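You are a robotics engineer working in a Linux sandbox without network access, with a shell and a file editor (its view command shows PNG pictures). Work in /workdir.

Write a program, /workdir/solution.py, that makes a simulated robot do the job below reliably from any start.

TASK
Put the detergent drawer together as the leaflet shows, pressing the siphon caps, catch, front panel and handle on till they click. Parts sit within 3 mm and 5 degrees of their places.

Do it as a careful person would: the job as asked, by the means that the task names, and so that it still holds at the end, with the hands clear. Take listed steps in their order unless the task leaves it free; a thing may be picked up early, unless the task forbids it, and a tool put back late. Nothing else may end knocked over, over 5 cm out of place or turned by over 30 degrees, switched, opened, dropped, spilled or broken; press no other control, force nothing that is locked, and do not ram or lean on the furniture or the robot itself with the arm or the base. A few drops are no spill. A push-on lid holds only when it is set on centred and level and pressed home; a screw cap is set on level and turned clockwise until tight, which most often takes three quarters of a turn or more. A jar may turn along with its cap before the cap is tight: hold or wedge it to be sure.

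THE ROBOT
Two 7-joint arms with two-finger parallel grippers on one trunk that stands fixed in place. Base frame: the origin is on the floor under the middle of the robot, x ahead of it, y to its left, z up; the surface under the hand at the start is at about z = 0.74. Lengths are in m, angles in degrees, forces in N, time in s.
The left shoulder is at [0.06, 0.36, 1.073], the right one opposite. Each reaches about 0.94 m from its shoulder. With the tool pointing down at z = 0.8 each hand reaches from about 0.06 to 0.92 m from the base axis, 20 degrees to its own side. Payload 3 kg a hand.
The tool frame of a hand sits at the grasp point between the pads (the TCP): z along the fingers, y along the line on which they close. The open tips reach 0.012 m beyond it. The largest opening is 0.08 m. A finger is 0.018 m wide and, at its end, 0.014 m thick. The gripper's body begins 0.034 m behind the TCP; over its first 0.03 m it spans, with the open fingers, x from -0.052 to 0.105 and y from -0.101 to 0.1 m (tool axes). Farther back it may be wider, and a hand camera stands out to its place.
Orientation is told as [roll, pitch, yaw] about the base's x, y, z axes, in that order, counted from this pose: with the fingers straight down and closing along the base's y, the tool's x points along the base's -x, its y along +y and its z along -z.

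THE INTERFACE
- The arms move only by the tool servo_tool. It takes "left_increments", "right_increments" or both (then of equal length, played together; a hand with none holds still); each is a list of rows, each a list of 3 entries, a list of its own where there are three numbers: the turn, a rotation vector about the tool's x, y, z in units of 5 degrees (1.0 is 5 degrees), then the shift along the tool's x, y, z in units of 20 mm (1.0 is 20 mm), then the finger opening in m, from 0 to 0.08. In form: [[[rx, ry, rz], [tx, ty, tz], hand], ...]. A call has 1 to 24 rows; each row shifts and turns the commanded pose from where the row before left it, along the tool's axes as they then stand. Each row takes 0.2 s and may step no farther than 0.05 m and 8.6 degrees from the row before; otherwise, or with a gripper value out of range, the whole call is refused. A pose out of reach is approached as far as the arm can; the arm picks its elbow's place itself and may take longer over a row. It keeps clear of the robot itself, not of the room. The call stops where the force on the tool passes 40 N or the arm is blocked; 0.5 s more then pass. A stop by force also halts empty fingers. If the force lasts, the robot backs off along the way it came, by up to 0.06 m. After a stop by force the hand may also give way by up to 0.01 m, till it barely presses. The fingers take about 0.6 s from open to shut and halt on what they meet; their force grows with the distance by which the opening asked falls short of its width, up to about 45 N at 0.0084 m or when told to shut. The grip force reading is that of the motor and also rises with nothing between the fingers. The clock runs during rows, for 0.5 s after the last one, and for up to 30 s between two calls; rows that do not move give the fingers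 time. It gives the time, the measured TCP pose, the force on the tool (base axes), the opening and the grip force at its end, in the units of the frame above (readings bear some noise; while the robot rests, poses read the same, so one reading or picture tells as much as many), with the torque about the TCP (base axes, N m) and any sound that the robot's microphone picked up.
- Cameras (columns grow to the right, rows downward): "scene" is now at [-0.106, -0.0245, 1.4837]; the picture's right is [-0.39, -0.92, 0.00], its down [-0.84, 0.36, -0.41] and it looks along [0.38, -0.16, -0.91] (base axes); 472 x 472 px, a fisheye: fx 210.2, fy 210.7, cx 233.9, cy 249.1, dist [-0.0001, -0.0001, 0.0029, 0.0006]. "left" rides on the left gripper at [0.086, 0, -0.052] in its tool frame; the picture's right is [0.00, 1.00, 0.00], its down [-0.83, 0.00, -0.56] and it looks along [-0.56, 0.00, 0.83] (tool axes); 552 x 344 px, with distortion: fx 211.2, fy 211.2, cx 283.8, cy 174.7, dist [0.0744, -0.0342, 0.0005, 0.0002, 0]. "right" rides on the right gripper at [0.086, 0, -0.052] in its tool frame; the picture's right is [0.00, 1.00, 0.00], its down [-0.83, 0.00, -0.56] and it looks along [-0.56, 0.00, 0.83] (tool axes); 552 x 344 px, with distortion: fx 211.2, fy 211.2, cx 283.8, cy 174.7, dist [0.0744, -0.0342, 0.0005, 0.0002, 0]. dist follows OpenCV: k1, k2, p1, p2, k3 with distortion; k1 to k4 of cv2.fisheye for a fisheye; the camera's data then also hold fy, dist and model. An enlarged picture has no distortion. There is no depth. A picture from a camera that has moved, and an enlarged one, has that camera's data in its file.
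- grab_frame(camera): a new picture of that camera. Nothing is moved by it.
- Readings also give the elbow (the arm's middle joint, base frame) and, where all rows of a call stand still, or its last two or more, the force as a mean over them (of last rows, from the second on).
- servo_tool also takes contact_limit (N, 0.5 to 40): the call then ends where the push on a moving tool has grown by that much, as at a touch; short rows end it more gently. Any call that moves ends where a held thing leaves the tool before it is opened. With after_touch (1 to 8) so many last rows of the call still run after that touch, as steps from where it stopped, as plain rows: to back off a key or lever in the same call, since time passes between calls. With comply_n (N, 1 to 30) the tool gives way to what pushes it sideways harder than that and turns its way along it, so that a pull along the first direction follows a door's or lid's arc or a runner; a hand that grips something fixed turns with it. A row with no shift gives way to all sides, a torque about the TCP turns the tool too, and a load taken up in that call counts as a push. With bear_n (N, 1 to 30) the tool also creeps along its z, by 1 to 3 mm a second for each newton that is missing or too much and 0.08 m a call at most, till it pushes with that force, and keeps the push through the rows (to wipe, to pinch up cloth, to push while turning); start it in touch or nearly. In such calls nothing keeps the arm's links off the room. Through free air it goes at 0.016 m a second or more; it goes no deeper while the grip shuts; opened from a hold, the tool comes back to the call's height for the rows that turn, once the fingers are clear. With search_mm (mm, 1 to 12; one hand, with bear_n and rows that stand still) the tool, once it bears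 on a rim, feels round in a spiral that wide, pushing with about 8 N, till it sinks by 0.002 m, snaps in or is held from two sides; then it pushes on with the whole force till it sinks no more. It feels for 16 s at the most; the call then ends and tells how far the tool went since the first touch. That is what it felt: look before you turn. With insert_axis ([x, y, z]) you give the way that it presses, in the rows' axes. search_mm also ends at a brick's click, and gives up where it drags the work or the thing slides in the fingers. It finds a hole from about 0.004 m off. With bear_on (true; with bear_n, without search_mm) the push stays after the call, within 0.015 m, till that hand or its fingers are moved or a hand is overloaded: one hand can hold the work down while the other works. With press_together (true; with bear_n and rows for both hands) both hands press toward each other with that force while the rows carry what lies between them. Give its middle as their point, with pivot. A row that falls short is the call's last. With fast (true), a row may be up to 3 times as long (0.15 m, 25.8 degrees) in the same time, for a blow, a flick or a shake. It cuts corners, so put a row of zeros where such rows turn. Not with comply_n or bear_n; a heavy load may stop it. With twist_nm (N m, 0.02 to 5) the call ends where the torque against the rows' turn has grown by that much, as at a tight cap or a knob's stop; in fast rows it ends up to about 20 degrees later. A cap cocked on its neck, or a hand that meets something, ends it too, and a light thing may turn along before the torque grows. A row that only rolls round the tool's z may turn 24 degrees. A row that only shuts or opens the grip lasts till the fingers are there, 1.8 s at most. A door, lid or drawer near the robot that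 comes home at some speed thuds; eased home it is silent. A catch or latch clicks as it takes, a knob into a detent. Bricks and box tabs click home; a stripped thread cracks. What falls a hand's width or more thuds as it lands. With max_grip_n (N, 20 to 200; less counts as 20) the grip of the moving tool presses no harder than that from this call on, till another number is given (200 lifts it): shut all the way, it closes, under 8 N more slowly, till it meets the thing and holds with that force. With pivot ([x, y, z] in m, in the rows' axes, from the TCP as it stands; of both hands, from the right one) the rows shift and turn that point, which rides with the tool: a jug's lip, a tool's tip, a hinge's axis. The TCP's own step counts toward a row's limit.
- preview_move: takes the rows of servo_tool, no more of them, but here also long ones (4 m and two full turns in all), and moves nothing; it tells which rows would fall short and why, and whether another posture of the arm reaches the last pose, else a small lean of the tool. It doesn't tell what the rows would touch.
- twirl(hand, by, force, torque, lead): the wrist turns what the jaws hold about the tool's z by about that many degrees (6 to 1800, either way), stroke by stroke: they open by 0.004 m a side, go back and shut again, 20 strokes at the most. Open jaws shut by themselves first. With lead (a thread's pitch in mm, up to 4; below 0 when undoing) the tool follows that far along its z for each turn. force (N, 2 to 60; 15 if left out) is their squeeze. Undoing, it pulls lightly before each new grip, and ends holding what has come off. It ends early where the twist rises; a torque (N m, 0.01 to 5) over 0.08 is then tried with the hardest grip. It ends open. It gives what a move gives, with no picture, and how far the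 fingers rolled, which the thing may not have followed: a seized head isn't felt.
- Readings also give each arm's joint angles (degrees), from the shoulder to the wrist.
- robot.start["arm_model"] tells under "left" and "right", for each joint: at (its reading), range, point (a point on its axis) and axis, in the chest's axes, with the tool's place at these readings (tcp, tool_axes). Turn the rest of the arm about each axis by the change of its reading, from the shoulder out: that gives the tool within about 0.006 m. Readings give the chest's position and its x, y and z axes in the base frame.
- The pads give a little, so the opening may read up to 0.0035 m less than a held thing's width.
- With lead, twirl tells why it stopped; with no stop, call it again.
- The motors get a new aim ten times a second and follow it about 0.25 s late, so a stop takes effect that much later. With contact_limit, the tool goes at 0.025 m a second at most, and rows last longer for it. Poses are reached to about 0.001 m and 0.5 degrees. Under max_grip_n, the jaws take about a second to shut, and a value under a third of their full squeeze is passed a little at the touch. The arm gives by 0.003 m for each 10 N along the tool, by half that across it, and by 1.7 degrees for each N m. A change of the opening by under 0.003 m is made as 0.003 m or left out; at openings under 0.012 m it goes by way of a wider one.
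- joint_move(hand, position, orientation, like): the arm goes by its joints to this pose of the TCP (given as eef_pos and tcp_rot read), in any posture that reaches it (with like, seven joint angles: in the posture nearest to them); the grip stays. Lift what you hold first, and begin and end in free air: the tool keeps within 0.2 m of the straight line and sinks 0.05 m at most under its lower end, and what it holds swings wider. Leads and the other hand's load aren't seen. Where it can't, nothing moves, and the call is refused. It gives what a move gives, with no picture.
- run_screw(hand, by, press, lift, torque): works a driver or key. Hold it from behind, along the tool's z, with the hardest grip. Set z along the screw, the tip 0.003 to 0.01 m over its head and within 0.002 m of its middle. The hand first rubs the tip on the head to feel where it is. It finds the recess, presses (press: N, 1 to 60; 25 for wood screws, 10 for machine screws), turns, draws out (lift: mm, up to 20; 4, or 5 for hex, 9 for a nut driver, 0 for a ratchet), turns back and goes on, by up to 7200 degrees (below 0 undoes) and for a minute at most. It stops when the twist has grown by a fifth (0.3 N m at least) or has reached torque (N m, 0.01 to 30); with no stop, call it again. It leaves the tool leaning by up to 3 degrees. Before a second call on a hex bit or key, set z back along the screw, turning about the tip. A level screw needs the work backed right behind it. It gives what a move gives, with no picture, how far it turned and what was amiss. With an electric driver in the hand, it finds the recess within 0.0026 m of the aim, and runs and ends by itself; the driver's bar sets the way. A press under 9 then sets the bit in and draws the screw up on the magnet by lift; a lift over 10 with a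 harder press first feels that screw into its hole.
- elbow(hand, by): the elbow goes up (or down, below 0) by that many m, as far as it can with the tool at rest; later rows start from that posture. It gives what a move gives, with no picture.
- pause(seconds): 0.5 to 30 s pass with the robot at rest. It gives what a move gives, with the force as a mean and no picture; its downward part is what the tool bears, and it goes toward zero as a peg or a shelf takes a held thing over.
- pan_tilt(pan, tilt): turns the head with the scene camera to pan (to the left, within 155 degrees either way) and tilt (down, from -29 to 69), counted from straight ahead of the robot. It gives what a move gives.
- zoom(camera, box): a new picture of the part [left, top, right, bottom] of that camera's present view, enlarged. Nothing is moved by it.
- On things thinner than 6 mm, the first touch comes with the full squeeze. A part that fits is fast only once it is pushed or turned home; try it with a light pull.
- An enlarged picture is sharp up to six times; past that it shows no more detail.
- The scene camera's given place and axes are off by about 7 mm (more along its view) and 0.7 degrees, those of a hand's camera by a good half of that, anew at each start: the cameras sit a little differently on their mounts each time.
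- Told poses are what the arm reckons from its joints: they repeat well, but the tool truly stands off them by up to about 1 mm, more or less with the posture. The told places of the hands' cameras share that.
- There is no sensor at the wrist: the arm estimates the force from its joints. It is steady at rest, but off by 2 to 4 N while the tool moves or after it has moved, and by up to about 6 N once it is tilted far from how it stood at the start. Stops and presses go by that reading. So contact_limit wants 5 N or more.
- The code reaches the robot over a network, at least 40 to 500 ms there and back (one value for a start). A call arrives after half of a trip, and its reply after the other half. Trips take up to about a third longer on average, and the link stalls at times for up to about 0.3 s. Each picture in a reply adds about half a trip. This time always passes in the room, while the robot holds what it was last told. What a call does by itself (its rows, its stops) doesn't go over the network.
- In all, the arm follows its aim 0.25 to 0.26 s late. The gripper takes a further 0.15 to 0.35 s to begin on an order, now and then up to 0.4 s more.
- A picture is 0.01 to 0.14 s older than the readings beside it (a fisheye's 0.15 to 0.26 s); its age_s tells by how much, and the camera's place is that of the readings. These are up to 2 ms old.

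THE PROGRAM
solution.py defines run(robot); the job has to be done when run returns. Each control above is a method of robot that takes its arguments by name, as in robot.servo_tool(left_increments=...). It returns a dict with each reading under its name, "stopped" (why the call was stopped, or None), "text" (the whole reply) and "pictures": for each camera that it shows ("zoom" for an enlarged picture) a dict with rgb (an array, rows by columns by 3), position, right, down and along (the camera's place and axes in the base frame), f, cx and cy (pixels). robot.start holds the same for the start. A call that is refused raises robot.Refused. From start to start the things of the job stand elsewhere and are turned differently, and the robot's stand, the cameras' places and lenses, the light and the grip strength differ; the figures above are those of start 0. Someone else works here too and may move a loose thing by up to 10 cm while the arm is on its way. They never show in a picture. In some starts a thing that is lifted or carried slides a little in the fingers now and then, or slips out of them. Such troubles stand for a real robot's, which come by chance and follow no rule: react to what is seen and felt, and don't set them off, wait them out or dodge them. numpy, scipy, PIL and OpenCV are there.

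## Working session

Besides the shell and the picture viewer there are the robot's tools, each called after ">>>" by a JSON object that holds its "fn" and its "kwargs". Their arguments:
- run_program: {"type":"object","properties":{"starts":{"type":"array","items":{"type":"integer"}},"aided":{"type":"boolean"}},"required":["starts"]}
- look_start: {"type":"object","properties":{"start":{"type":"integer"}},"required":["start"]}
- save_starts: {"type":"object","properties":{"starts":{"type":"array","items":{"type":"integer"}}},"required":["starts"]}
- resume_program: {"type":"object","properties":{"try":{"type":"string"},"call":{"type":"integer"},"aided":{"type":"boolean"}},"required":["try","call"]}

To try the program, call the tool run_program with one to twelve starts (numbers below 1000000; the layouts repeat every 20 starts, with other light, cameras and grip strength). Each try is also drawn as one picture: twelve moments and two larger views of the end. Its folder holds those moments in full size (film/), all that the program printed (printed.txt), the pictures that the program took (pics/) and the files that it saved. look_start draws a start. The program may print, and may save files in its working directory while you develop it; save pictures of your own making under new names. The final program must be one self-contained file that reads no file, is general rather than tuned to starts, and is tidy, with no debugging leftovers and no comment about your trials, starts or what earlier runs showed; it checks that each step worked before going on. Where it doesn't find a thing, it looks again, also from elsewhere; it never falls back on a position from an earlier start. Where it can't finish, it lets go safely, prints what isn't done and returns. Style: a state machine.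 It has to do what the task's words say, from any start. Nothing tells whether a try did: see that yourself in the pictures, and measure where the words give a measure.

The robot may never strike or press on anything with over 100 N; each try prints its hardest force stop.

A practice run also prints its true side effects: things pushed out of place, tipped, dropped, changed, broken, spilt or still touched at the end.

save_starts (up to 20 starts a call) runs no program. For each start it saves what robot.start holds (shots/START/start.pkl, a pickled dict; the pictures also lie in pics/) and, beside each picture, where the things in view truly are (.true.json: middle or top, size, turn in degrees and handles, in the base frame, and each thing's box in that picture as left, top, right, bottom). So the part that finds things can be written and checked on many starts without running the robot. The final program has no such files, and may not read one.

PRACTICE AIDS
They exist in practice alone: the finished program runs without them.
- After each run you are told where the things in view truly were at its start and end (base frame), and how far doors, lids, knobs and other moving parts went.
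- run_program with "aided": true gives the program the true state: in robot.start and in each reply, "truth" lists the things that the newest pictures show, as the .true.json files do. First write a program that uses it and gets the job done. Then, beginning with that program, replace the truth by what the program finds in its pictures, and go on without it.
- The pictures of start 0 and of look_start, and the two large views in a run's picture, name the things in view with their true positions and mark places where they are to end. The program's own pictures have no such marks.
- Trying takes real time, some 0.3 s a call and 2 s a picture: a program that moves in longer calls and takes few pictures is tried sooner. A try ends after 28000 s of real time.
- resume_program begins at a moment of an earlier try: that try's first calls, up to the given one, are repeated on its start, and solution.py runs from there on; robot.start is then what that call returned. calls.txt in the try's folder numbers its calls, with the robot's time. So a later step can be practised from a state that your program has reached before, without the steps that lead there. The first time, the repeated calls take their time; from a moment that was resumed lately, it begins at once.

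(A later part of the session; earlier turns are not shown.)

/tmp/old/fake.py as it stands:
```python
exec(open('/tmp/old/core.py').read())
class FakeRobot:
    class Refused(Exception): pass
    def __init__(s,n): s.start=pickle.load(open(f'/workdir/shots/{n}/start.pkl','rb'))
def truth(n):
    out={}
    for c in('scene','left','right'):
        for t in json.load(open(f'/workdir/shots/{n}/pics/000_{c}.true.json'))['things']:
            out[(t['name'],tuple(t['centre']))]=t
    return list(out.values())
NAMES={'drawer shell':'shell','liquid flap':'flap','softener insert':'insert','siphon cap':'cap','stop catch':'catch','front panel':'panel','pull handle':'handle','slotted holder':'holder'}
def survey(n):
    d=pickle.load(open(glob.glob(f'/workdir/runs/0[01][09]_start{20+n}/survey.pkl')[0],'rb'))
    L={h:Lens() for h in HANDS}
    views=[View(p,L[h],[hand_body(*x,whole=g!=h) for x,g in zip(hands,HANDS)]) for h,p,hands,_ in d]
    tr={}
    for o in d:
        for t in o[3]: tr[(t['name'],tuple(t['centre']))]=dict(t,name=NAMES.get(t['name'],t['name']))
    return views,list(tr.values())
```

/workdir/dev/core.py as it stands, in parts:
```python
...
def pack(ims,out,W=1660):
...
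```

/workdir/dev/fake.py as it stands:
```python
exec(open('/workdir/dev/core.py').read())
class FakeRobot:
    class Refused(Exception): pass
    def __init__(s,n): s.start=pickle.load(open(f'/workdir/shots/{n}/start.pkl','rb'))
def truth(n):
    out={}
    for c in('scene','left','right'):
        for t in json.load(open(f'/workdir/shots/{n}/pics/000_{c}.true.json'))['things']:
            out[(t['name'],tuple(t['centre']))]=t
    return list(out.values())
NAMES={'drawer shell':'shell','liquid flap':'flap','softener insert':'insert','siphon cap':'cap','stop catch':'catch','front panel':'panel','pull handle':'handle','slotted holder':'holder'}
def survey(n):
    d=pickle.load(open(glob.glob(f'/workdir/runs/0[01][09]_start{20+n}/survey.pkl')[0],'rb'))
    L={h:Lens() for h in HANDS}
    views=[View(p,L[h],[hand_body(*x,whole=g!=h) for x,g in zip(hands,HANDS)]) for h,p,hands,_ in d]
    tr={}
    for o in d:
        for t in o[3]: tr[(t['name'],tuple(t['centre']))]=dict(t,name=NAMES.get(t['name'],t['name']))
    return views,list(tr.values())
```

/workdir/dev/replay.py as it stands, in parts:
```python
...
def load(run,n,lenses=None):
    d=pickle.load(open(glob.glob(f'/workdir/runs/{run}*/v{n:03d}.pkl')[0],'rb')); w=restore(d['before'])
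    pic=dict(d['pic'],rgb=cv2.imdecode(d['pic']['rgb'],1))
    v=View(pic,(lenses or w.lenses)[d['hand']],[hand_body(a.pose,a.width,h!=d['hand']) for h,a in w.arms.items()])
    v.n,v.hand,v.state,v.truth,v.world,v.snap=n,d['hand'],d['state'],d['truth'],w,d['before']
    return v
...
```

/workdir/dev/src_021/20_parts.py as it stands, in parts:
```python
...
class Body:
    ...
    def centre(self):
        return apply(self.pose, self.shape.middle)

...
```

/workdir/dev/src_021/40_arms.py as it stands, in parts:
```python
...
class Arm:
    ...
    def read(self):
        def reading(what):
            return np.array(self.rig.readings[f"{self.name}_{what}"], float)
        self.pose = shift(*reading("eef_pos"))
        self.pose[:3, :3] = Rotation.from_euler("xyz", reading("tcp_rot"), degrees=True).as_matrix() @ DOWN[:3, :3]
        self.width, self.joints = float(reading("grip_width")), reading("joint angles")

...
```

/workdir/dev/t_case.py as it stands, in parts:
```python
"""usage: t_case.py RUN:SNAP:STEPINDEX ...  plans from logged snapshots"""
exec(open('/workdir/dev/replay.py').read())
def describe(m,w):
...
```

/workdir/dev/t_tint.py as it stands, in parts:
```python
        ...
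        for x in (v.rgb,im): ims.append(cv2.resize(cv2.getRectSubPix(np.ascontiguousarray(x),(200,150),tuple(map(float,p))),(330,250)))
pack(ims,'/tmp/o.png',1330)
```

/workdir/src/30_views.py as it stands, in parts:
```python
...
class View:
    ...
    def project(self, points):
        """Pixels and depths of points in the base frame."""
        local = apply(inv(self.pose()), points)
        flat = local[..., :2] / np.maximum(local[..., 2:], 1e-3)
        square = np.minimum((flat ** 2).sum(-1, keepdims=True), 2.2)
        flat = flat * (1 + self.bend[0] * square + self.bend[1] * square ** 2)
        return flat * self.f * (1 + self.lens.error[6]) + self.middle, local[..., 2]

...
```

>>> {"fn": "run_program", "kwargs": {"starts": [108,109,110,111,112,113,114,115,116,117,118,119], "aided": true}}

```text
start 108: the program ran to its end; ended at 501 s after 265 calls; force stops 0; side effects: none; picture: runs/022_start108/film.png
truly, at the start (base frame, m): drawer shell middle [0.683, -0.242, 0.765], turned -9.0 degrees; long divider middle [0.617, 0.163, 0.781], turned -16.0 degrees; short divider middle [0.549, 0.123, 0.781], turned -106.0 degrees; liquid flap middle [0.58, 0.234, 0.781], turned -106.0 degrees; softener insert middle [0.509, -0.084, 0.77], turned 16.0 degrees; siphon cap middle [0.543, -0.237, 0.749], turned -166.0 degrees; siphon cap middle [0.492, -0.248, 0.756], turned -117.0 degrees; stop catch middle [0.465, -0.408, 0.748], turned -13.0 degrees; front panel middle [0.674, 0.147, 0.788], turned -106.0 degrees; pull handle middle [0.631, -0.449, 0.754], turned 98.0 degrees; slotted holder middle [0.617, 0.163, 0.757], turned -106.0 degrees
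truly, at the end (base frame, m): drawer shell middle [0.687, -0.239, 0.765], turned -9.0 degrees; long divider middle [0.7, -0.238, 0.775], turned -9.0 degrees; liquid flap middle [0.655, -0.23, 0.775], turned 170.0 degrees; softener insert middle [0.724, -0.297, 0.774], turned -10.0 degrees; siphon cap middle [0.744, -0.174, 0.764], turned -50.0 degrees; siphon cap middle [0.723, -0.297, 0.764], turned -70.0 degrees; stop catch middle [0.671, -0.123, 0.79], turned -9.0 degrees; front panel middle [0.668, -0.352, 0.78], turned -10.0 degrees; pull handle middle [0.666, -0.363, 0.804], turned -10.0 degrees
The drawer is put together.

start 109: the program ran to its end; ended at 646 s after 319 calls; force stops 1, the hardest at 40 N; side effects: none; picture: runs/022_start109/film.png
truly, at the start (base frame, m): drawer shell middle [0.672, -0.108, 0.765], turned -82.0 degrees; long divider middle [0.747, 0.155, 0.781], turned -10.0 degrees; short divider middle [0.683, 0.108, 0.781], turned -100.0 degrees; liquid flap middle [0.703, 0.221, 0.781], turned -100.0 degrees; softener insert middle [0.766, -0.297, 0.77], turned -108.0 degrees; siphon cap middle [0.567, -0.288, 0.749], turned 117.0 degrees; siphon cap middle [0.619, -0.384, 0.749], turned 7.0 degrees; stop catch middle [0.664, -0.498, 0.748], turned 142.0 degrees; front panel middle [0.805, 0.145, 0.788], turned -100.0 degrees; pull handle middle [0.733, -0.474, 0.754], turned 79.0 degrees; slotted holder middle [0.747, 0.155, 0.757], turned -100.0 degrees
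truly, at the end (base frame, m): drawer shell middle [0.675, -0.105, 0.765], turned -82.0 degrees; long divider middle [0.68, -0.116, 0.775], turned 98.0 degrees; short divider middle [0.685, -0.148, 0.775], turned -82.0 degrees; liquid flap middle [0.674, -0.072, 0.775], turned -82.0 degrees; softener insert middle [0.63, -0.157, 0.774], turned 97.0 degrees; siphon cap middle [0.754, -0.14, 0.764], turned 158.0 degrees; stop catch middle [0.781, -0.055, 0.79], turned 98.0 degrees; front panel middle [0.562, -0.12, 0.78], turned -82.0 degrees; pull handle middle [0.551, -0.122, 0.804], turned -82.0 degrees
The drawer is put together.

start 110: the program ran to its end; ended at 480 s after 236 calls; force stops 0; side effects: none; picture: runs/022_start110/film.png
truly, at the start (base frame, m): drawer shell middle [0.69, -0.063, 0.765], turned -124.0 degrees; long divider middle [0.615, 0.232, 0.781], turned 20.0 degrees; short divider middle [0.583, 0.16, 0.781], turned -70.0 degrees; liquid flap middle [0.544, 0.268, 0.781], turned -70.0 degrees; softener insert middle [0.731, -0.25, 0.77], turned 84.0 degrees; siphon cap middle [0.617, -0.268, 0.749], turned 70.0 degrees; siphon cap middle [0.547, -0.308, 0.756], turned -121.0 degrees; stop catch middle [0.662, -0.382, 0.755], turned -63.0 degrees; front panel middle [0.67, 0.252, 0.788], turned -70.0 degrees; pull handle middle [0.714, -0.418, 0.754], turned -88.0 degrees; slotted holder middle [0.615, 0.232, 0.757], turned -70.0 degrees
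truly, at the end (base frame, m): drawer shell middle [0.695, -0.065, 0.765], turned -123.0 degrees; long divider middle [0.691, -0.077, 0.775], turned 56.0 degrees; short divider middle [0.673, -0.105, 0.775], turned 56.0 degrees; liquid flap middle [0.716, -0.04, 0.775], turned 57.0 degrees; softener insert middle [0.628, -0.074, 0.774], turned -124.0 degrees; siphon cap middle [0.731, -0.144, 0.764], turned -62.0 degrees; siphon cap middle [0.628, -0.075, 0.764], turned -119.0 degrees; stop catch middle [0.808, -0.098, 0.79], turned -123.0 degrees; front panel middle [0.6, -0.002, 0.78], turned -124.0 degrees; pull handle middle [0.59, 0.004, 0.804], turned -124.0 degrees; slotted holder middle [0.615, 0.232, 0.757], turned -70.0 degrees
The drawer is put together.

start 111: the program ran to its end; ended at 480 s after 251 calls; force stops 0; side effects: none; picture: runs/022_start111/film.png
truly, at the start (base frame, m): drawer shell middle [0.745, -0.098, 0.765], turned 65.0 degrees; long divider middle [0.747, 0.168, 0.781], turned -6.0 degrees; short divider middle [0.686, 0.116, 0.781], turned -96.0 degrees; liquid flap middle [0.698, 0.231, 0.781], turned -96.0 degrees; softener insert middle [0.74, -0.274, 0.77], turned -96.0 degrees; siphon cap middle [0.523, -0.258, 0.756], turned -59.0 degrees; siphon cap middle [0.551, -0.2, 0.756], turned -97.0 degrees; stop catch middle [0.509, -0.353, 0.755], turned -84.0 degrees; front panel middle [0.805, 0.162, 0.788], turned -96.0 degrees; pull handle middle [0.756, -0.429, 0.754], turned 12.0 degrees; slotted holder middle [0.747, 0.168, 0.757], turned -96.0 degrees
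truly, at the end (base frame, m): drawer shell middle [0.623, -0.079, 0.765], turned -26.0 degrees; long divider middle [0.635, -0.081, 0.775], turned -26.0 degrees; short divider middle [0.665, -0.096, 0.775], turned -25.0 degrees; liquid flap middle [0.595, -0.062, 0.775], turned -25.0 degrees; softener insert middle [0.642, -0.144, 0.774], turned 154.0 degrees; siphon cap middle [0.695, -0.033, 0.764], turned -171.0 degrees; stop catch middle [0.64, 0.037, 0.79], turned 154.0 degrees; front panel middle [0.574, -0.182, 0.78], turned -25.0 degrees; pull handle middle [0.569, -0.192, 0.804], turned -25.0 degrees
The drawer is put together.

start 112: the program ran to its end; ended at 567 s after 309 calls; force stops 0; side effects: none; picture: runs/022_start112/film.png
truly, at the start (base frame, m): drawer shell middle [0.567, -0.011, 0.765], turned 106.0 degrees; long divider middle [0.651, 0.261, 0.781], turned 15.0 degrees; short divider middle [0.612, 0.192, 0.781], turned -75.0 degrees; liquid flap middle [0.583, 0.303, 0.781], turned -75.0 degrees; softener insert middle [0.652, -0.202, 0.77], turned 43.0 degrees; siphon cap middle [0.423, -0.172, 0.749], turned 149.0 degrees; siphon cap middle [0.553, -0.237, 0.749], turned -130.0 degrees; stop catch middle [0.444, -0.226, 0.755], turned -56.0 degrees; front panel middle [0.707, 0.276, 0.788], turned -75.0 degrees; pull handle middle [0.757, -0.379, 0.754], turned -114.0 degrees; slotted holder middle [0.651, 0.261, 0.757], turned -75.0 degrees; leaflet middle [0.912, -0.128, 0.873], turned -91.0 degrees
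truly, at the end (base frame, m): drawer shell middle [0.569, -0.011, 0.765], turned 107.0 degrees; long divider middle [0.563, -0.001, 0.775], turned 106.0 degrees; short divider middle [0.553, 0.031, 0.775], turned -73.0 degrees; liquid flap middle [0.575, -0.044, 0.775], turned -74.0 degrees; softener insert middle [0.606, 0.047, 0.774], turned -73.0 degrees; siphon cap middle [0.486, 0.011, 0.764], turned 126.0 degrees; stop catch middle [0.472, -0.077, 0.79], turned -73.0 degrees; front panel middle [0.678, 0.021, 0.78], turned 107.0 degrees; pull handle middle [0.689, 0.024, 0.804], turned 107.0 degrees; slotted holder middle [0.649, 0.261, 0.757], turned -75.0 degrees
The drawer is put together.

start 113: the program ran to its end; ended at 672 s after 331 calls; force stops 0; side effects: none; picture: runs/022_start113/film.png
truly, at the start (base frame, m): drawer shell middle [0.551, -0.048, 0.765], turned -171.0 degrees; long divider middle [0.463, 0.227, 0.781], turned 0.0 degrees; short divider middle [0.408, 0.169, 0.781], turned -90.0 degrees; liquid flap middle [0.409, 0.284, 0.781], turned -90.0 degrees; softener insert middle [0.373, -0.064, 0.77], turned 177.0 degrees; siphon cap middle [0.575, -0.211, 0.756], turned -114.0 degrees; siphon cap middle [0.533, -0.331, 0.756], turned -66.0 degrees; stop catch middle [0.4, -0.32, 0.748], turned 28.0 degrees; front panel middle [0.522, 0.226, 0.788], turned -90.0 degrees; pull handle middle [0.602, -0.319, 0.754], turned -73.0 degrees; slotted holder middle [0.463, 0.227, 0.757], turned -90.0 degrees; leaflet middle [0.88, 0.057, 0.873], turned -93.0 degrees
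truly, at the end (base frame, m): drawer shell middle [0.554, -0.051, 0.765], turned -173.0 degrees; long divider middle [0.543, -0.057, 0.775], turned 7.0 degrees; short divider middle [0.51, -0.061, 0.775], turned 7.0 degrees; liquid flap middle [0.588, -0.051, 0.775], turned 8.0 degrees; softener insert middle [0.503, -0.006, 0.774], turned -173.0 degrees; siphon cap middle [0.519, -0.13, 0.764], turned -45.0 degrees; siphon cap middle [0.503, -0.007, 0.764], turned 140.0 degrees; stop catch middle [0.603, -0.158, 0.79], turned 8.0 degrees; front panel middle [0.539, 0.062, 0.78], turned -173.0 degrees; pull handle middle [0.538, 0.073, 0.804], turned -173.0 degrees; slotted holder middle [0.465, 0.226, 0.757], turned -90.0 degrees
The drawer is put together.

start 114: the program ran to its end; ended at 606 s after 301 calls; force stops 0; side effects: none; picture: runs/022_start114/film.png
truly, at the start (base frame, m): drawer shell middle [0.83, -0.089, 0.765], turned -6.0 degrees; long divider middle [0.668, 0.301, 0.781], turned 19.0 degrees; short divider middle [0.635, 0.229, 0.781], turned -71.0 degrees; liquid flap middle [0.597, 0.337, 0.781], turned -71.0 degrees; softener insert middle [0.655, -0.439, 0.77], turned 99.0 degrees; siphon cap middle [0.613, 0.011, 0.749], turned -128.0 degrees; siphon cap middle [0.607, -0.156, 0.756], turned -122.0 degrees; stop catch middle [0.574, -0.322, 0.755], turned -99.0 degrees; front panel middle [0.723, 0.32, 0.788], turned -71.0 degrees; pull handle middle [0.728, -0.309, 0.754], turned -146.0 degrees; slotted holder middle [0.668, 0.301, 0.757], turned -71.0 degrees
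truly, at the end (base frame, m): drawer shell middle [0.735, 0.03, 0.765], turned -5.0 degrees; long divider middle [0.748, 0.032, 0.775], turned -5.0 degrees; short divider middle [0.781, 0.029, 0.775], turned -5.0 degrees; liquid flap middle [0.703, 0.036, 0.775], turned -5.0 degrees; softener insert middle [0.776, -0.025, 0.774], turned 175.0 degrees; siphon cap middle [0.787, 0.099, 0.764], turned -151.0 degrees; stop catch middle [0.71, 0.144, 0.79], turned 175.0 degrees; front panel middle [0.725, -0.084, 0.78], turned -5.0 degrees; pull handle middle [0.724, -0.095, 0.804], turned -5.0 degrees; slotted holder middle [0.668, 0.301, 0.757], turned -71.0 degrees
The drawer is put together.

start 115: the program ran to its end; ended at 574 s after 250 calls; force stops 0; side effects: none; picture: runs/022_start115/film.png
truly, at the start (base frame, m): drawer shell middle [0.542, 0.058, 0.765], turned -89.0 degrees; long divider middle [0.519, 0.352, 0.781], turned -4.0 degrees; short divider middle [0.461, 0.298, 0.781], turned -94.0 degrees; liquid flap middle [0.468, 0.413, 0.781], turned -94.0 degrees; softener insert middle [0.633, -0.179, 0.77], turned 95.0 degrees; siphon cap middle [0.48, -0.078, 0.756], turned -51.0 degrees; siphon cap middle [0.569, -0.087, 0.756], turned -84.0 degrees; stop catch middle [0.46, -0.169, 0.755], turned -96.0 degrees; front panel middle [0.578, 0.348, 0.788], turned -94.0 degrees; pull handle middle [0.735, -0.154, 0.754], turned -77.0 degrees; slotted holder middle [0.519, 0.352, 0.757], turned -94.0 degrees
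truly, at the end (base frame, m): drawer shell middle [0.544, 0.056, 0.765], turned -90.0 degrees; long divider middle [0.547, 0.043, 0.775], turned 90.0 degrees; short divider middle [0.548, 0.01, 0.775], turned -90.0 degrees; liquid flap middle [0.548, 0.089, 0.775], turned 90.0 degrees; softener insert middle [0.493, 0.011, 0.774], turned -90.0 degrees; siphon cap middle [0.617, 0.01, 0.764], turned 160.0 degrees; stop catch middle [0.656, 0.091, 0.79], turned -90.0 degrees; front panel middle [0.43, 0.056, 0.78], turned -90.0 degrees; pull handle middle [0.418, 0.056, 0.804], turned -90.0 degrees; slotted holder middle [0.518, 0.352, 0.757], turned -94.0 degrees
The drawer is put together.

start 116: the program ran to its end; ended at 429 s after 165 calls; force stops 0; side effects: none; picture: runs/022_start116/film.png
truly, at the start (base frame, m): drawer shell middle [0.68, 0.023, 0.765], turned 93.0 degrees; long divider middle [0.622, 0.258, 0.781], turned 2.0 degrees; short divider middle [0.569, 0.199, 0.781], turned -88.0 degrees; liquid flap middle [0.564, 0.314, 0.781], turned -88.0 degrees; softener insert middle [0.785, -0.157, 0.77], turned 172.0 degrees; siphon cap middle [0.644, -0.203, 0.749], turned -94.0 degrees; siphon cap middle [0.603, -0.208, 0.756], turned -69.0 degrees; stop catch middle [0.702, -0.231, 0.755], turned -82.0 degrees; front panel middle [0.68, 0.261, 0.788], turned -88.0 degrees; pull handle middle [0.788, -0.31, 0.754], turned 122.0 degrees; slotted holder middle [0.622, 0.258, 0.757], turned -88.0 degrees; leaflet middle [0.984, -0.119, 0.873], turned -94.0 degrees
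truly, at the end (base frame, m): drawer shell middle [0.706, -0.042, 0.765], turned 139.0 degrees; long divider middle [0.694, -0.036, 0.775], turned 139.0 degrees; short divider middle [0.529, 0.1, 0.781], turned -103.0 degrees; liquid flap middle [0.565, 0.093, 0.766], turned -103.0 degrees; softener insert middle [0.785, -0.157, 0.77], turned 172.0 degrees; siphon cap middle [0.644, -0.203, 0.749], turned -94.0 degrees; siphon cap middle [0.603, -0.208, 0.756], turned -69.0 degrees; stop catch middle [0.702, -0.231, 0.755], turned -82.0 degrees; front panel middle [0.651, 0.122, 0.788], turned -103.0 degrees; pull handle middle [0.788, -0.31, 0.754], turned 122.0 degrees
Not done: flap, short divider, cap, cap, insert, catch, panel, handle

start 117: the program ran to its end; ended at 506 s after 261 calls; force stops 0; side effects: none; picture: runs/022_start117/film.png
truly, at the start (base frame, m): drawer shell middle [0.66, -0.031, 0.765], turned 4.0 degrees; long divider middle [0.641, 0.281, 0.781], turned -3.0 degrees; short divider middle [0.582, 0.227, 0.781], turned -93.0 degrees; liquid flap middle [0.589, 0.342, 0.781], turned -93.0 degrees; softener insert middle [0.86, 0.019, 0.77], turned -172.0 degrees; siphon cap middle [0.651, -0.179, 0.756], turned -94.0 degrees; siphon cap middle [0.506, -0.227, 0.756], turned -90.0 degrees; stop catch middle [0.661, -0.235, 0.755], turned -98.0 degrees; front panel middle [0.699, 0.278, 0.788], turned -93.0 degrees; pull handle middle [0.754, -0.261, 0.754], turned 177.0 degrees; slotted holder middle [0.641, 0.281, 0.757], turned -93.0 degrees
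truly, at the end (base frame, m): drawer shell middle [0.662, -0.034, 0.765], turned 5.0 degrees; long divider middle [0.674, -0.029, 0.775], turned 5.0 degrees; short divider middle [0.706, -0.027, 0.775], turned 5.0 degrees; liquid flap middle [0.629, -0.034, 0.775], turned 5.0 degrees; softener insert middle [0.711, -0.081, 0.774], turned -175.0 degrees; siphon cap middle [0.701, 0.043, 0.764], turned 176.0 degrees; stop catch middle [0.618, 0.075, 0.79], turned -175.0 degrees; front panel middle [0.672, -0.147, 0.78], turned 5.0 degrees; pull handle middle [0.673, -0.159, 0.804], turned 5.0 degrees; slotted holder middle [0.64, 0.281, 0.757], turned -93.0 degrees
The drawer is put together.

start 118: the program ran to its end; ended at 600 s after 288 calls; force stops 0; side effects: none; picture: runs/022_start118/film.png
truly, at the start (base frame, m): drawer shell middle [0.733, 0.024, 0.765], turned -88.0 degrees; long divider middle [0.734, 0.272, 0.781], turned 23.0 degrees; short divider middle [0.707, 0.197, 0.781], turned -67.0 degrees; liquid flap middle [0.661, 0.303, 0.781], turned -67.0 degrees; softener insert middle [0.863, -0.122, 0.77], turned 78.0 degrees; siphon cap middle [0.757, -0.1, 0.749], turned 53.0 degrees; siphon cap middle [0.575, -0.213, 0.756], turned -98.0 degrees; stop catch middle [0.746, -0.175, 0.755], turned -56.0 degrees; front panel middle [0.788, 0.295, 0.788], turned -67.0 degrees; pull handle middle [0.902, -0.293, 0.754], turned -133.0 degrees; slotted holder middle [0.734, 0.272, 0.757], turned -67.0 degrees
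truly, at the end (base frame, m): drawer shell middle [0.679, 0.023, 0.765], turned -87.0 degrees; long divider middle [0.683, 0.011, 0.775], turned 92.0 degrees; short divider middle [0.684, -0.022, 0.775], turned -87.0 degrees; liquid flap middle [0.681, 0.056, 0.775], turned -88.0 degrees; softener insert middle [0.63, -0.024, 0.774], turned 93.0 degrees; siphon cap middle [0.754, -0.019, 0.764], turned -50.0 degrees; stop catch middle [0.789, 0.063, 0.79], turned 93.0 degrees; front panel middle [0.565, 0.018, 0.78], turned -88.0 degrees; pull handle middle [0.553, 0.017, 0.804], turned -88.0 degrees
The drawer is put together.

start 119: the program ran to its end; ended at 470 s after 261 calls; force stops 0; side effects: none; picture: runs/022_start119/film.png
truly, at the start (base frame, m): drawer shell middle [0.557, -0.01, 0.765], turned 2.0 degrees; long divider middle [0.674, 0.263, 0.781], turned -12.0 degrees; short divider middle [0.608, 0.218, 0.781], turned -102.0 degrees; liquid flap middle [0.633, 0.331, 0.781], turned -102.0 degrees; softener insert middle [0.76, -0.195, 0.77], turned -50.0 degrees; siphon cap middle [0.589, -0.21, 0.749], turned 106.0 degrees; siphon cap middle [0.539, -0.165, 0.756], turned -96.0 degrees; stop catch middle [0.68, -0.284, 0.755], turned -119.0 degrees; front panel middle [0.731, 0.25, 0.788], turned -102.0 degrees; pull handle middle [0.619, -0.407, 0.754], turned -103.0 degrees; slotted holder middle [0.674, 0.263, 0.757], turned -102.0 degrees
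truly, at the end (base frame, m): drawer shell middle [0.56, -0.013, 0.765], turned 2.0 degrees; long divider middle [0.573, -0.009, 0.775], turned 2.0 degrees; short divider middle [0.606, -0.008, 0.775], turned 2.0 degrees; liquid flap middle [0.527, -0.011, 0.775], turned 2.0 degrees; softener insert middle [0.608, -0.062, 0.774], turned 2.0 degrees; siphon cap middle [0.603, 0.062, 0.764], turned -30.0 degrees; stop catch middle [0.521, 0.097, 0.79], turned -178.0 degrees; front panel middle [0.565, -0.127, 0.78], turned 2.0 degrees; pull handle middle [0.565, -0.138, 0.804], turned 2.0 degrees
The drawer is put together.
```

```bash
cd /workdir; python3 dev/summ.py 022 | cut -c1-900; grep -v "^    fit\|posture" runs/022_start116/log.txt | sed -n 1,90p | cut -c1-230
```

```text
022_start108 END t501 calls 265 views 60 cpu 22 real 532 
    | long c0: SURVEY(c0) Rok | flap c39:Rok | short c61:Rok | cap c81:p<R>Dp<R>DRokRok | insert c151:Rok | catch c170:p<R>ap<R>DRok | panel c213:Rok | handle c246:Rok | None c263:p FIN(c263) 
022_start109 END t646 calls 319 views 66 cpu 25 real 660 
    | long c0: SURVEY(c0) Lok | flap c42:Lok | short c62:Rok | cap c83:p<R>DRokp<R>Dp<R>DRok | insert c169:Rok | catch c192:p<R>ap<R>Dp<R>ap<R>DRok | panel c262:Lok | handle c293:Rok | None c317:p FIN(c317) 
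022_start110 END t480 calls 236 views 53 cpu 21 real 510 
    | long c0: SURVEY(c0) Lok | flap c40:Lok | short c59:Lok | cap c81:p<R>DRokRok | insert c141:Rok | catch c162:Rok | panel c183:Lok | handle c212:Rok | None c233:p FIN(c233) 
022_start111 END t480 calls 251 views 58 cpu 22 real 498 
    | long c0: SURVEY(c0) p<L>aglcAIcAIPok | flap c49:p<R>ag SLIDE(c57) Lok | short c84:Lok | cap c104:RokRok | insert c152:Rok | catch c175:Rok | panel c196:Lok | handle c228:p<R>aRok | None c248:p FIN(c248) 
022_start112 END t567 calls 309 views 68 cpu 26 real 588 
    | long c0: SURVEY(c0) Lok | flap c38:Lok | short c62:Lok | cap c81:p<L>Dp<L>DLokp<R>Dp<L>DLok | insert c186:p<R>aglcAIcAcAIcAIPok | catch c230:Rok | panel c252:Lok | handle c285:Rok | None c306:p FIN(c306) 
022_start113 END t672 calls 331 views 74 cpu 45 real 691 
    | long c0: SURVEY(c0) Lok | flap c38:Lok | short c58:Lok | cap c77:Rokp<R>aglc[thud] DROPPED(c111)  SEARCH(c112) [level]p<R>Dp<R>DRok | insert c173:Lok | catch c196:p<R>aglc[thud] DROPPED(c207)  SEARCH(c208) [not found] SURVEY(c221) p<R>ap<R>DRok | panel c274:Lok | handle c303:Rok | None c328:p FIN(c328) 
022_start114 END t606 calls 301 views 68 cpu 27 real 627 
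    | long c0: SURVEY(c0) p<R>ag SLIDE(c26) Lok | flap c50:Lok | short c69:Lok | cap c89:p<L>ap<L>Dp<L>ap<L>Dp<L>DLokRok | insert c182:p<R>aglcAIcAIcAIPok | catch c221:p<R>aRok | panel c246:Lok | handle c278:Rok | None c297:p FIN(c297) 
022_start115 END t574 calls 250 views 64 cpu 22 real 575 
    | long c0: SURVEY(c0) p<L>aglcAcAIPok | flap c44:p<L>aglcAcAIPok | short c70:p<L>aglcAcAIPok | cap c92:RokRok | insert c144:Rok | catch c167:p<R>aRok | panel c190:p<L>aglcAcAIoU* | handle c225:Rok | None c246:p FIN(c246) 
022_start116 END t429 calls 165 views 60 cpu 123 real 432 
    | long c0: SURVEY(c0) Lok | flap c39:p<L>aglc[thud] DROPPED(c47)  SEARCH(c48) [askew]p<L>ag SLIDE(c65) p<L> DRAG(c69)  SEARCH(c73)  SURVEY(c83) p SEARCH(c110) [askew]p[no plan] SURVEY(c121) p[no plan] SURVEY(c129) p[no plan] SURVEY(c137) p[no plan] SURVEY(c145) p[no plan] SURVEY(c153) p[no plan] GIVEUP(c161) 
022_start117 END t506 calls 261 views 59 cpu 25 real 540 
    | long c0: SURVEY(c0) Lok | flap c38:Lok | short c59:Lok | cap c79:RokRok | insert c125:p<R>ag[missed w0.0]ap<L>Dp<R>aglcAIcAIPok | catch c182:Rok | panel c202:Lok | handle c235:Rok | None c257:p FIN(c257) 
022_start118 END t600 calls 288 views 60 cpu 26 real 610 
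    | long c0: SURVEY(c0) Lok | flap c39:Lok | short c58:Lok | cap c79:p<L>ag SLIDE(c87) p<R>ap<R>DRokRok | insert c160:Rok | catch c180:p<R>DLok | panel c222:Lok | handle c249:p<R>DRok | None c285:p FIN(c285) 
022_start119 END t470 calls 261 views 60 cpu 22 real 487 
    | long c0: SURVEY(c0) p<L>aglcAcAIPok | flap c47:Lok | short c66:Lok | cap c85:p<R>DLokRok | insert c154:Rok | catch c173:p<R>aRok | panel c199:p<L>aglcAcAIoU* | handle c239:Rok | None c258:p FIN(c258) 
SURVEY long divider c0 t0 v0
    settle [0.38 0.42 0.41 0.35] wobble [0.77 0.39 0.79 0.35]
    settle [0.4  0.41 0.39 0.34 0.48 0.53 0.45 0.55] wobble [0.54 0.14 0.57 0.23 0.85 0.74 0.47 0.53]
    lens [array([ 0.95, -2.06,  1.43,  0.28,  0.27,  0.1 ]), array([-3.08, -1.46, -2.6 ,  0.19,  0.07, -0.07])] shell [676.0 22.7 740.0 | 0.0 -0.0 92.9] [[642, -204], [602, -208], [785, -157], [702, -233], [788, -312]]
    cpu 9
PLAN long divider c18 t39 v8
    move left long divider seat pick [621.0 257.6 812.4 | 179.9 0.1 92.2] w3 cost 0.2 early 0
APPROACH long divider c18 t39 v8
GRASP long divider c22 t51 v9
    c25 l servo {'contact_limit': 8} z72.3 F [2.  1.4 0.7] w14.6 
    shut w2.0
LIFT long divider c26 t57 v9
CARRY long divider c27 t59 v9
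ALIGN long divider c28 t63 v9
    in hand [0.6 0.7 0.1 | -0.1 -0.0 -0.0] shell [675.9 23.0 740.3 | 0.1 -0.0 92.9]
INSERT long divider c32 t68 v12
    home 2 [-0.1 0.0 -0.1 | -0.1 -0.3 0.1]
    c35 l servo {'contact_limit': 8} z66.4 F [3.2 1.5 7.2] w2.0 
    part at [0.9 0.4 0.5 | -0.0 -0.1 -0.0]
PRESS long divider c35 t75 v12
    part at [0.9 0.4 0.5 | -0.0 -0.1 -0.0]
LET_GO long divider c35 t75 v12
CHECK long divider c37 t78 v12
PLAN flap c39 t80 v13
    move left flap seat pick [565.2 313.3 804.2 | -179.6 -0.0 92.2] w3 cost 0.2 early 0
APPROACH flap c39 t80 v13
GRASP flap c41 t84 v14
    c44 l servo {'contact_limit': 8} z64.6 F [1.7 1.1 1.8] w15.0 
    shut w2.9
LIFT flap c45 t90 v14
CARRY flap c46 t91 v14
    c47 l servo {} z165.4 F [1.6 1.1 1. ] w0.0 stopped in row 8 : the held thing left the tool; the commanded pose is now the measured one heard: thud
DROPPED flap c47 t94 v14
SEARCH flap c48 t94 v14
    find flap [15, 16, 17, 18] [629. 127. 760.] ('[577.8 200.4 752.3 | -60.9 0.1 -91.1]', array([605., 200., 767.]), 'tilt 61') truth [([0.606, 0.2, 0.766], -91.0, 61)]
    ! askew
    cpu 9
PLAN flap c59 t119 v18
    move left None [695.3 -37.2 740.7 | 0.1 -0.1 137.9] pick [751.2 105.3 789.0 | 180.0 0.1 2.9] w3 cost 0.0 early 0
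    cpu 7
APPROACH flap c59 t119 v18
GRASP flap c62 t141 v19
    c64 l servo {'contact_limit': 8} z49.3 F [1.9 1.2 1. ] w15.0 
    shut w2.7
SLIDE flap c65 t146 v19
PLAN flap c69 t153 v20
    move left flap [582.0 80.5 752.3 | -60.9 0.1 -91.1] pick [612.1 197.6 785.4 | 180.0 0.0 180.0] w0 cost 0.2 early 0
DRAG flap c69 t153 v20
    c71 l servo {'contact_limit': 6} z52.0 F [1.  1.1 0.3] w0.0 stopped in row 13 : 
    c72 l servo {'bear_n': 6} z51.9 F [1.4 4.2 8.5] w0.0 
SEARCH flap c73 t167 v20
SURVEY flap c83 t186 v24
    settle [0.39 0.45 0.38 0.35] wobble [0.35 0.19 0.75 0.4 ]
    settle [0.39 0.45 0.38 0.35 0.41 0.34 0.37 0.39] wobble [0.37 0.2  0.8  0.36 1.06 0.11 0.44 0.36]
    settle [0.39 0.45 0.38 0.35 0.4  0.34 0.37 0.39 0.37 0.35 0.33 0.43] wobble [0.27 0.25 0.75 0.39 0.97 0.12 0.44 0.42 0.81 0.38 0.55 0.34]
    lens [array([ 0.95, -2.06,  1.43,  0.28,  0.27,  0.1 ]), array([-3.08, -1.46, -2.6 ,  0.19,  0.07, -0.07])] shell [703.1 -45.0 740.0 | 0.0 0.0 139.5] [[642, -203], [602, -208], [784, -159], [701, -232], [788, -310]]
    cpu 22
PLAN flap c110 t242 v36
SEARCH flap c110 t242 v36
    find flap [37, 38, 39, 40] [609.  80. 760.] ('[537.0 98.9 752.6 | 60.1 -0.1 77.2]', array([563.,  93., 768.]), 'tilt 60') truth [([0.565, 0.093, 0.766], -103.0, 62)]
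    ! askew
    cpu 10
PLAN flap c121 t278 v40
    ! no plan
SURVEY flap c121 t278 v40
    settle [0.39 0.46 0.37 0.35] wobble [0.4  0.24 0.75 0.47]
    lens [array([ 0.95, -2.06,  1.43,  0.28,  0.27,  0.1 ]), array([-3.08, -1.46, -2.6 ,  0.19,  0.07, -0.07])] shell [702.9 -44.9 740.0 | -0.0 0.0 139.4] [[642, -204], [602, -208], [785, -158], [701, -231], [788, -312]]
PLAN flap c129 t308 v44
    ! no plan
SURVEY flap c129 t308 v44
    settle [0.39 0.45 0.38 0.35] wobble [0.38 0.2  0.79 0.51]
    lens [array([ 0.95, -2.06,  1.43,  0.28,  0.27,  0.1 ]), array([-3.08, -1.46, -2.6 ,  0.19,  0.07, -0.07])] shell [702.9 -44.7 740.0 | 0.0 0.0 139.4] [[642, -203], [602, -208], [785, -158], [702, -231], [788, -312]]
PLAN flap c137 t332 v48
    ! no plan
SURVEY flap c137 t332 v48
    settle [0.38 0.45 0.37 0.35] wobble [0.49 0.23 0.75 0.47]
    lens [array([ 0.95, -2.06,  1.43,  0.28,  0.27,  0.1 ]), array([-3.08, -1.46, -2.6 ,  0.19,  0.07, -0.07])] shell [703.0 -44.8 740.0 | -0.0 0.0 139.5] [[642, -203], [602, -208], [785, -158], [701, -231], [788, -312]]
PLAN flap c145 t358 v52
    ! no plan
SURVEY flap c145 t358 v52
    settle [0.39 0.45 0.38 0.35] wobble [0.4  0.24 0.7  0.47]
    lens [array([ 0.95, -2.06,  1.43,  0.28,  0.27,  0.1 ]), array([-3.08, -1.46, -2.6 ,  0.19,  0.07, -0.07])] shell [703.0 -44.8 740.0 | 0.0 0.0 139.5] [[642, -203], [602, -208], [785, -158], [701, -231], [788, -312]]
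PLAN flap c153 t383 v56
    ! no plan
    cpu 6
SURVEY flap c153 t383 v56
    settle [0.4  0.45 0.37 0.36] wobble [0.27 0.2  0.72 0.55]
    lens [array([ 0.95, -2.06,  1.43,  0.28,  0.27,  0.1 ]), array([-3.08, -1.46, -2.6 ,  0.19,  0.07, -0.07])] shell [703.0 -44.8 740.0 | 0.0 0.0 139.5] [[642, -203], [602, -208], [785, -158], [701, -231], [788, -312]]
PLAN flap c161 t408 v60
    ! no plan
```

```bash
cd /workdir && cat > dev/pic.py <<'E'
"""usage: pic.py RUN n[,n..] [stepindex|x,y,z] [size]  -> /tmp/o.png, crops of logged views with the model drawn in"""
exec(open('/workdir/dev/replay.py').read())
ims=[]; run=sys.argv[1]; size=int(sys.argv[4]) if len(sys.argv)>4 else 220
for n in sys.argv[2].split(','):
    v=load(run,int(n)); w=v.world
    if len(sys.argv)>3:
        c=np.array([float(x) for x in sys.argv[3].split(',')]) if ',' in sys.argv[3] else w.steps[int(sys.argv[3])].part.centre()
        p=v.project(c[None])[0][0]; im=cv2.resize(cv2.getRectSubPix(np.ascontiguousarray(v.rgb),(size,size*3//4),tuple(map(float,p))),(440,330),interpolation=cv2.INTER_CUBIC)
    else: im=np.ascontiguousarray(v.rgb)
    cv2.putText(im,n,(3,12),0,0.45,(255,255,0),1); ims.append(im)
pack(ims,'/tmp/o.png',1330)
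E
python3 dev/pic.py 022_start116 15,16,17 0.606,0.2,0.766 180; cp /tmp/o.png /tmp/o1.png; python3 dev/pic.py 022_start116 37,38,39 0.565,0.093,0.766 180; python3 -c "
import cv2,numpy as np
cv2.imwrite('/tmp/o.png',np.vstack([cv2.imread('/tmp/o1.png'),cv2.imread('/tmp/o.png')]))"
```

```text
(no output)
```

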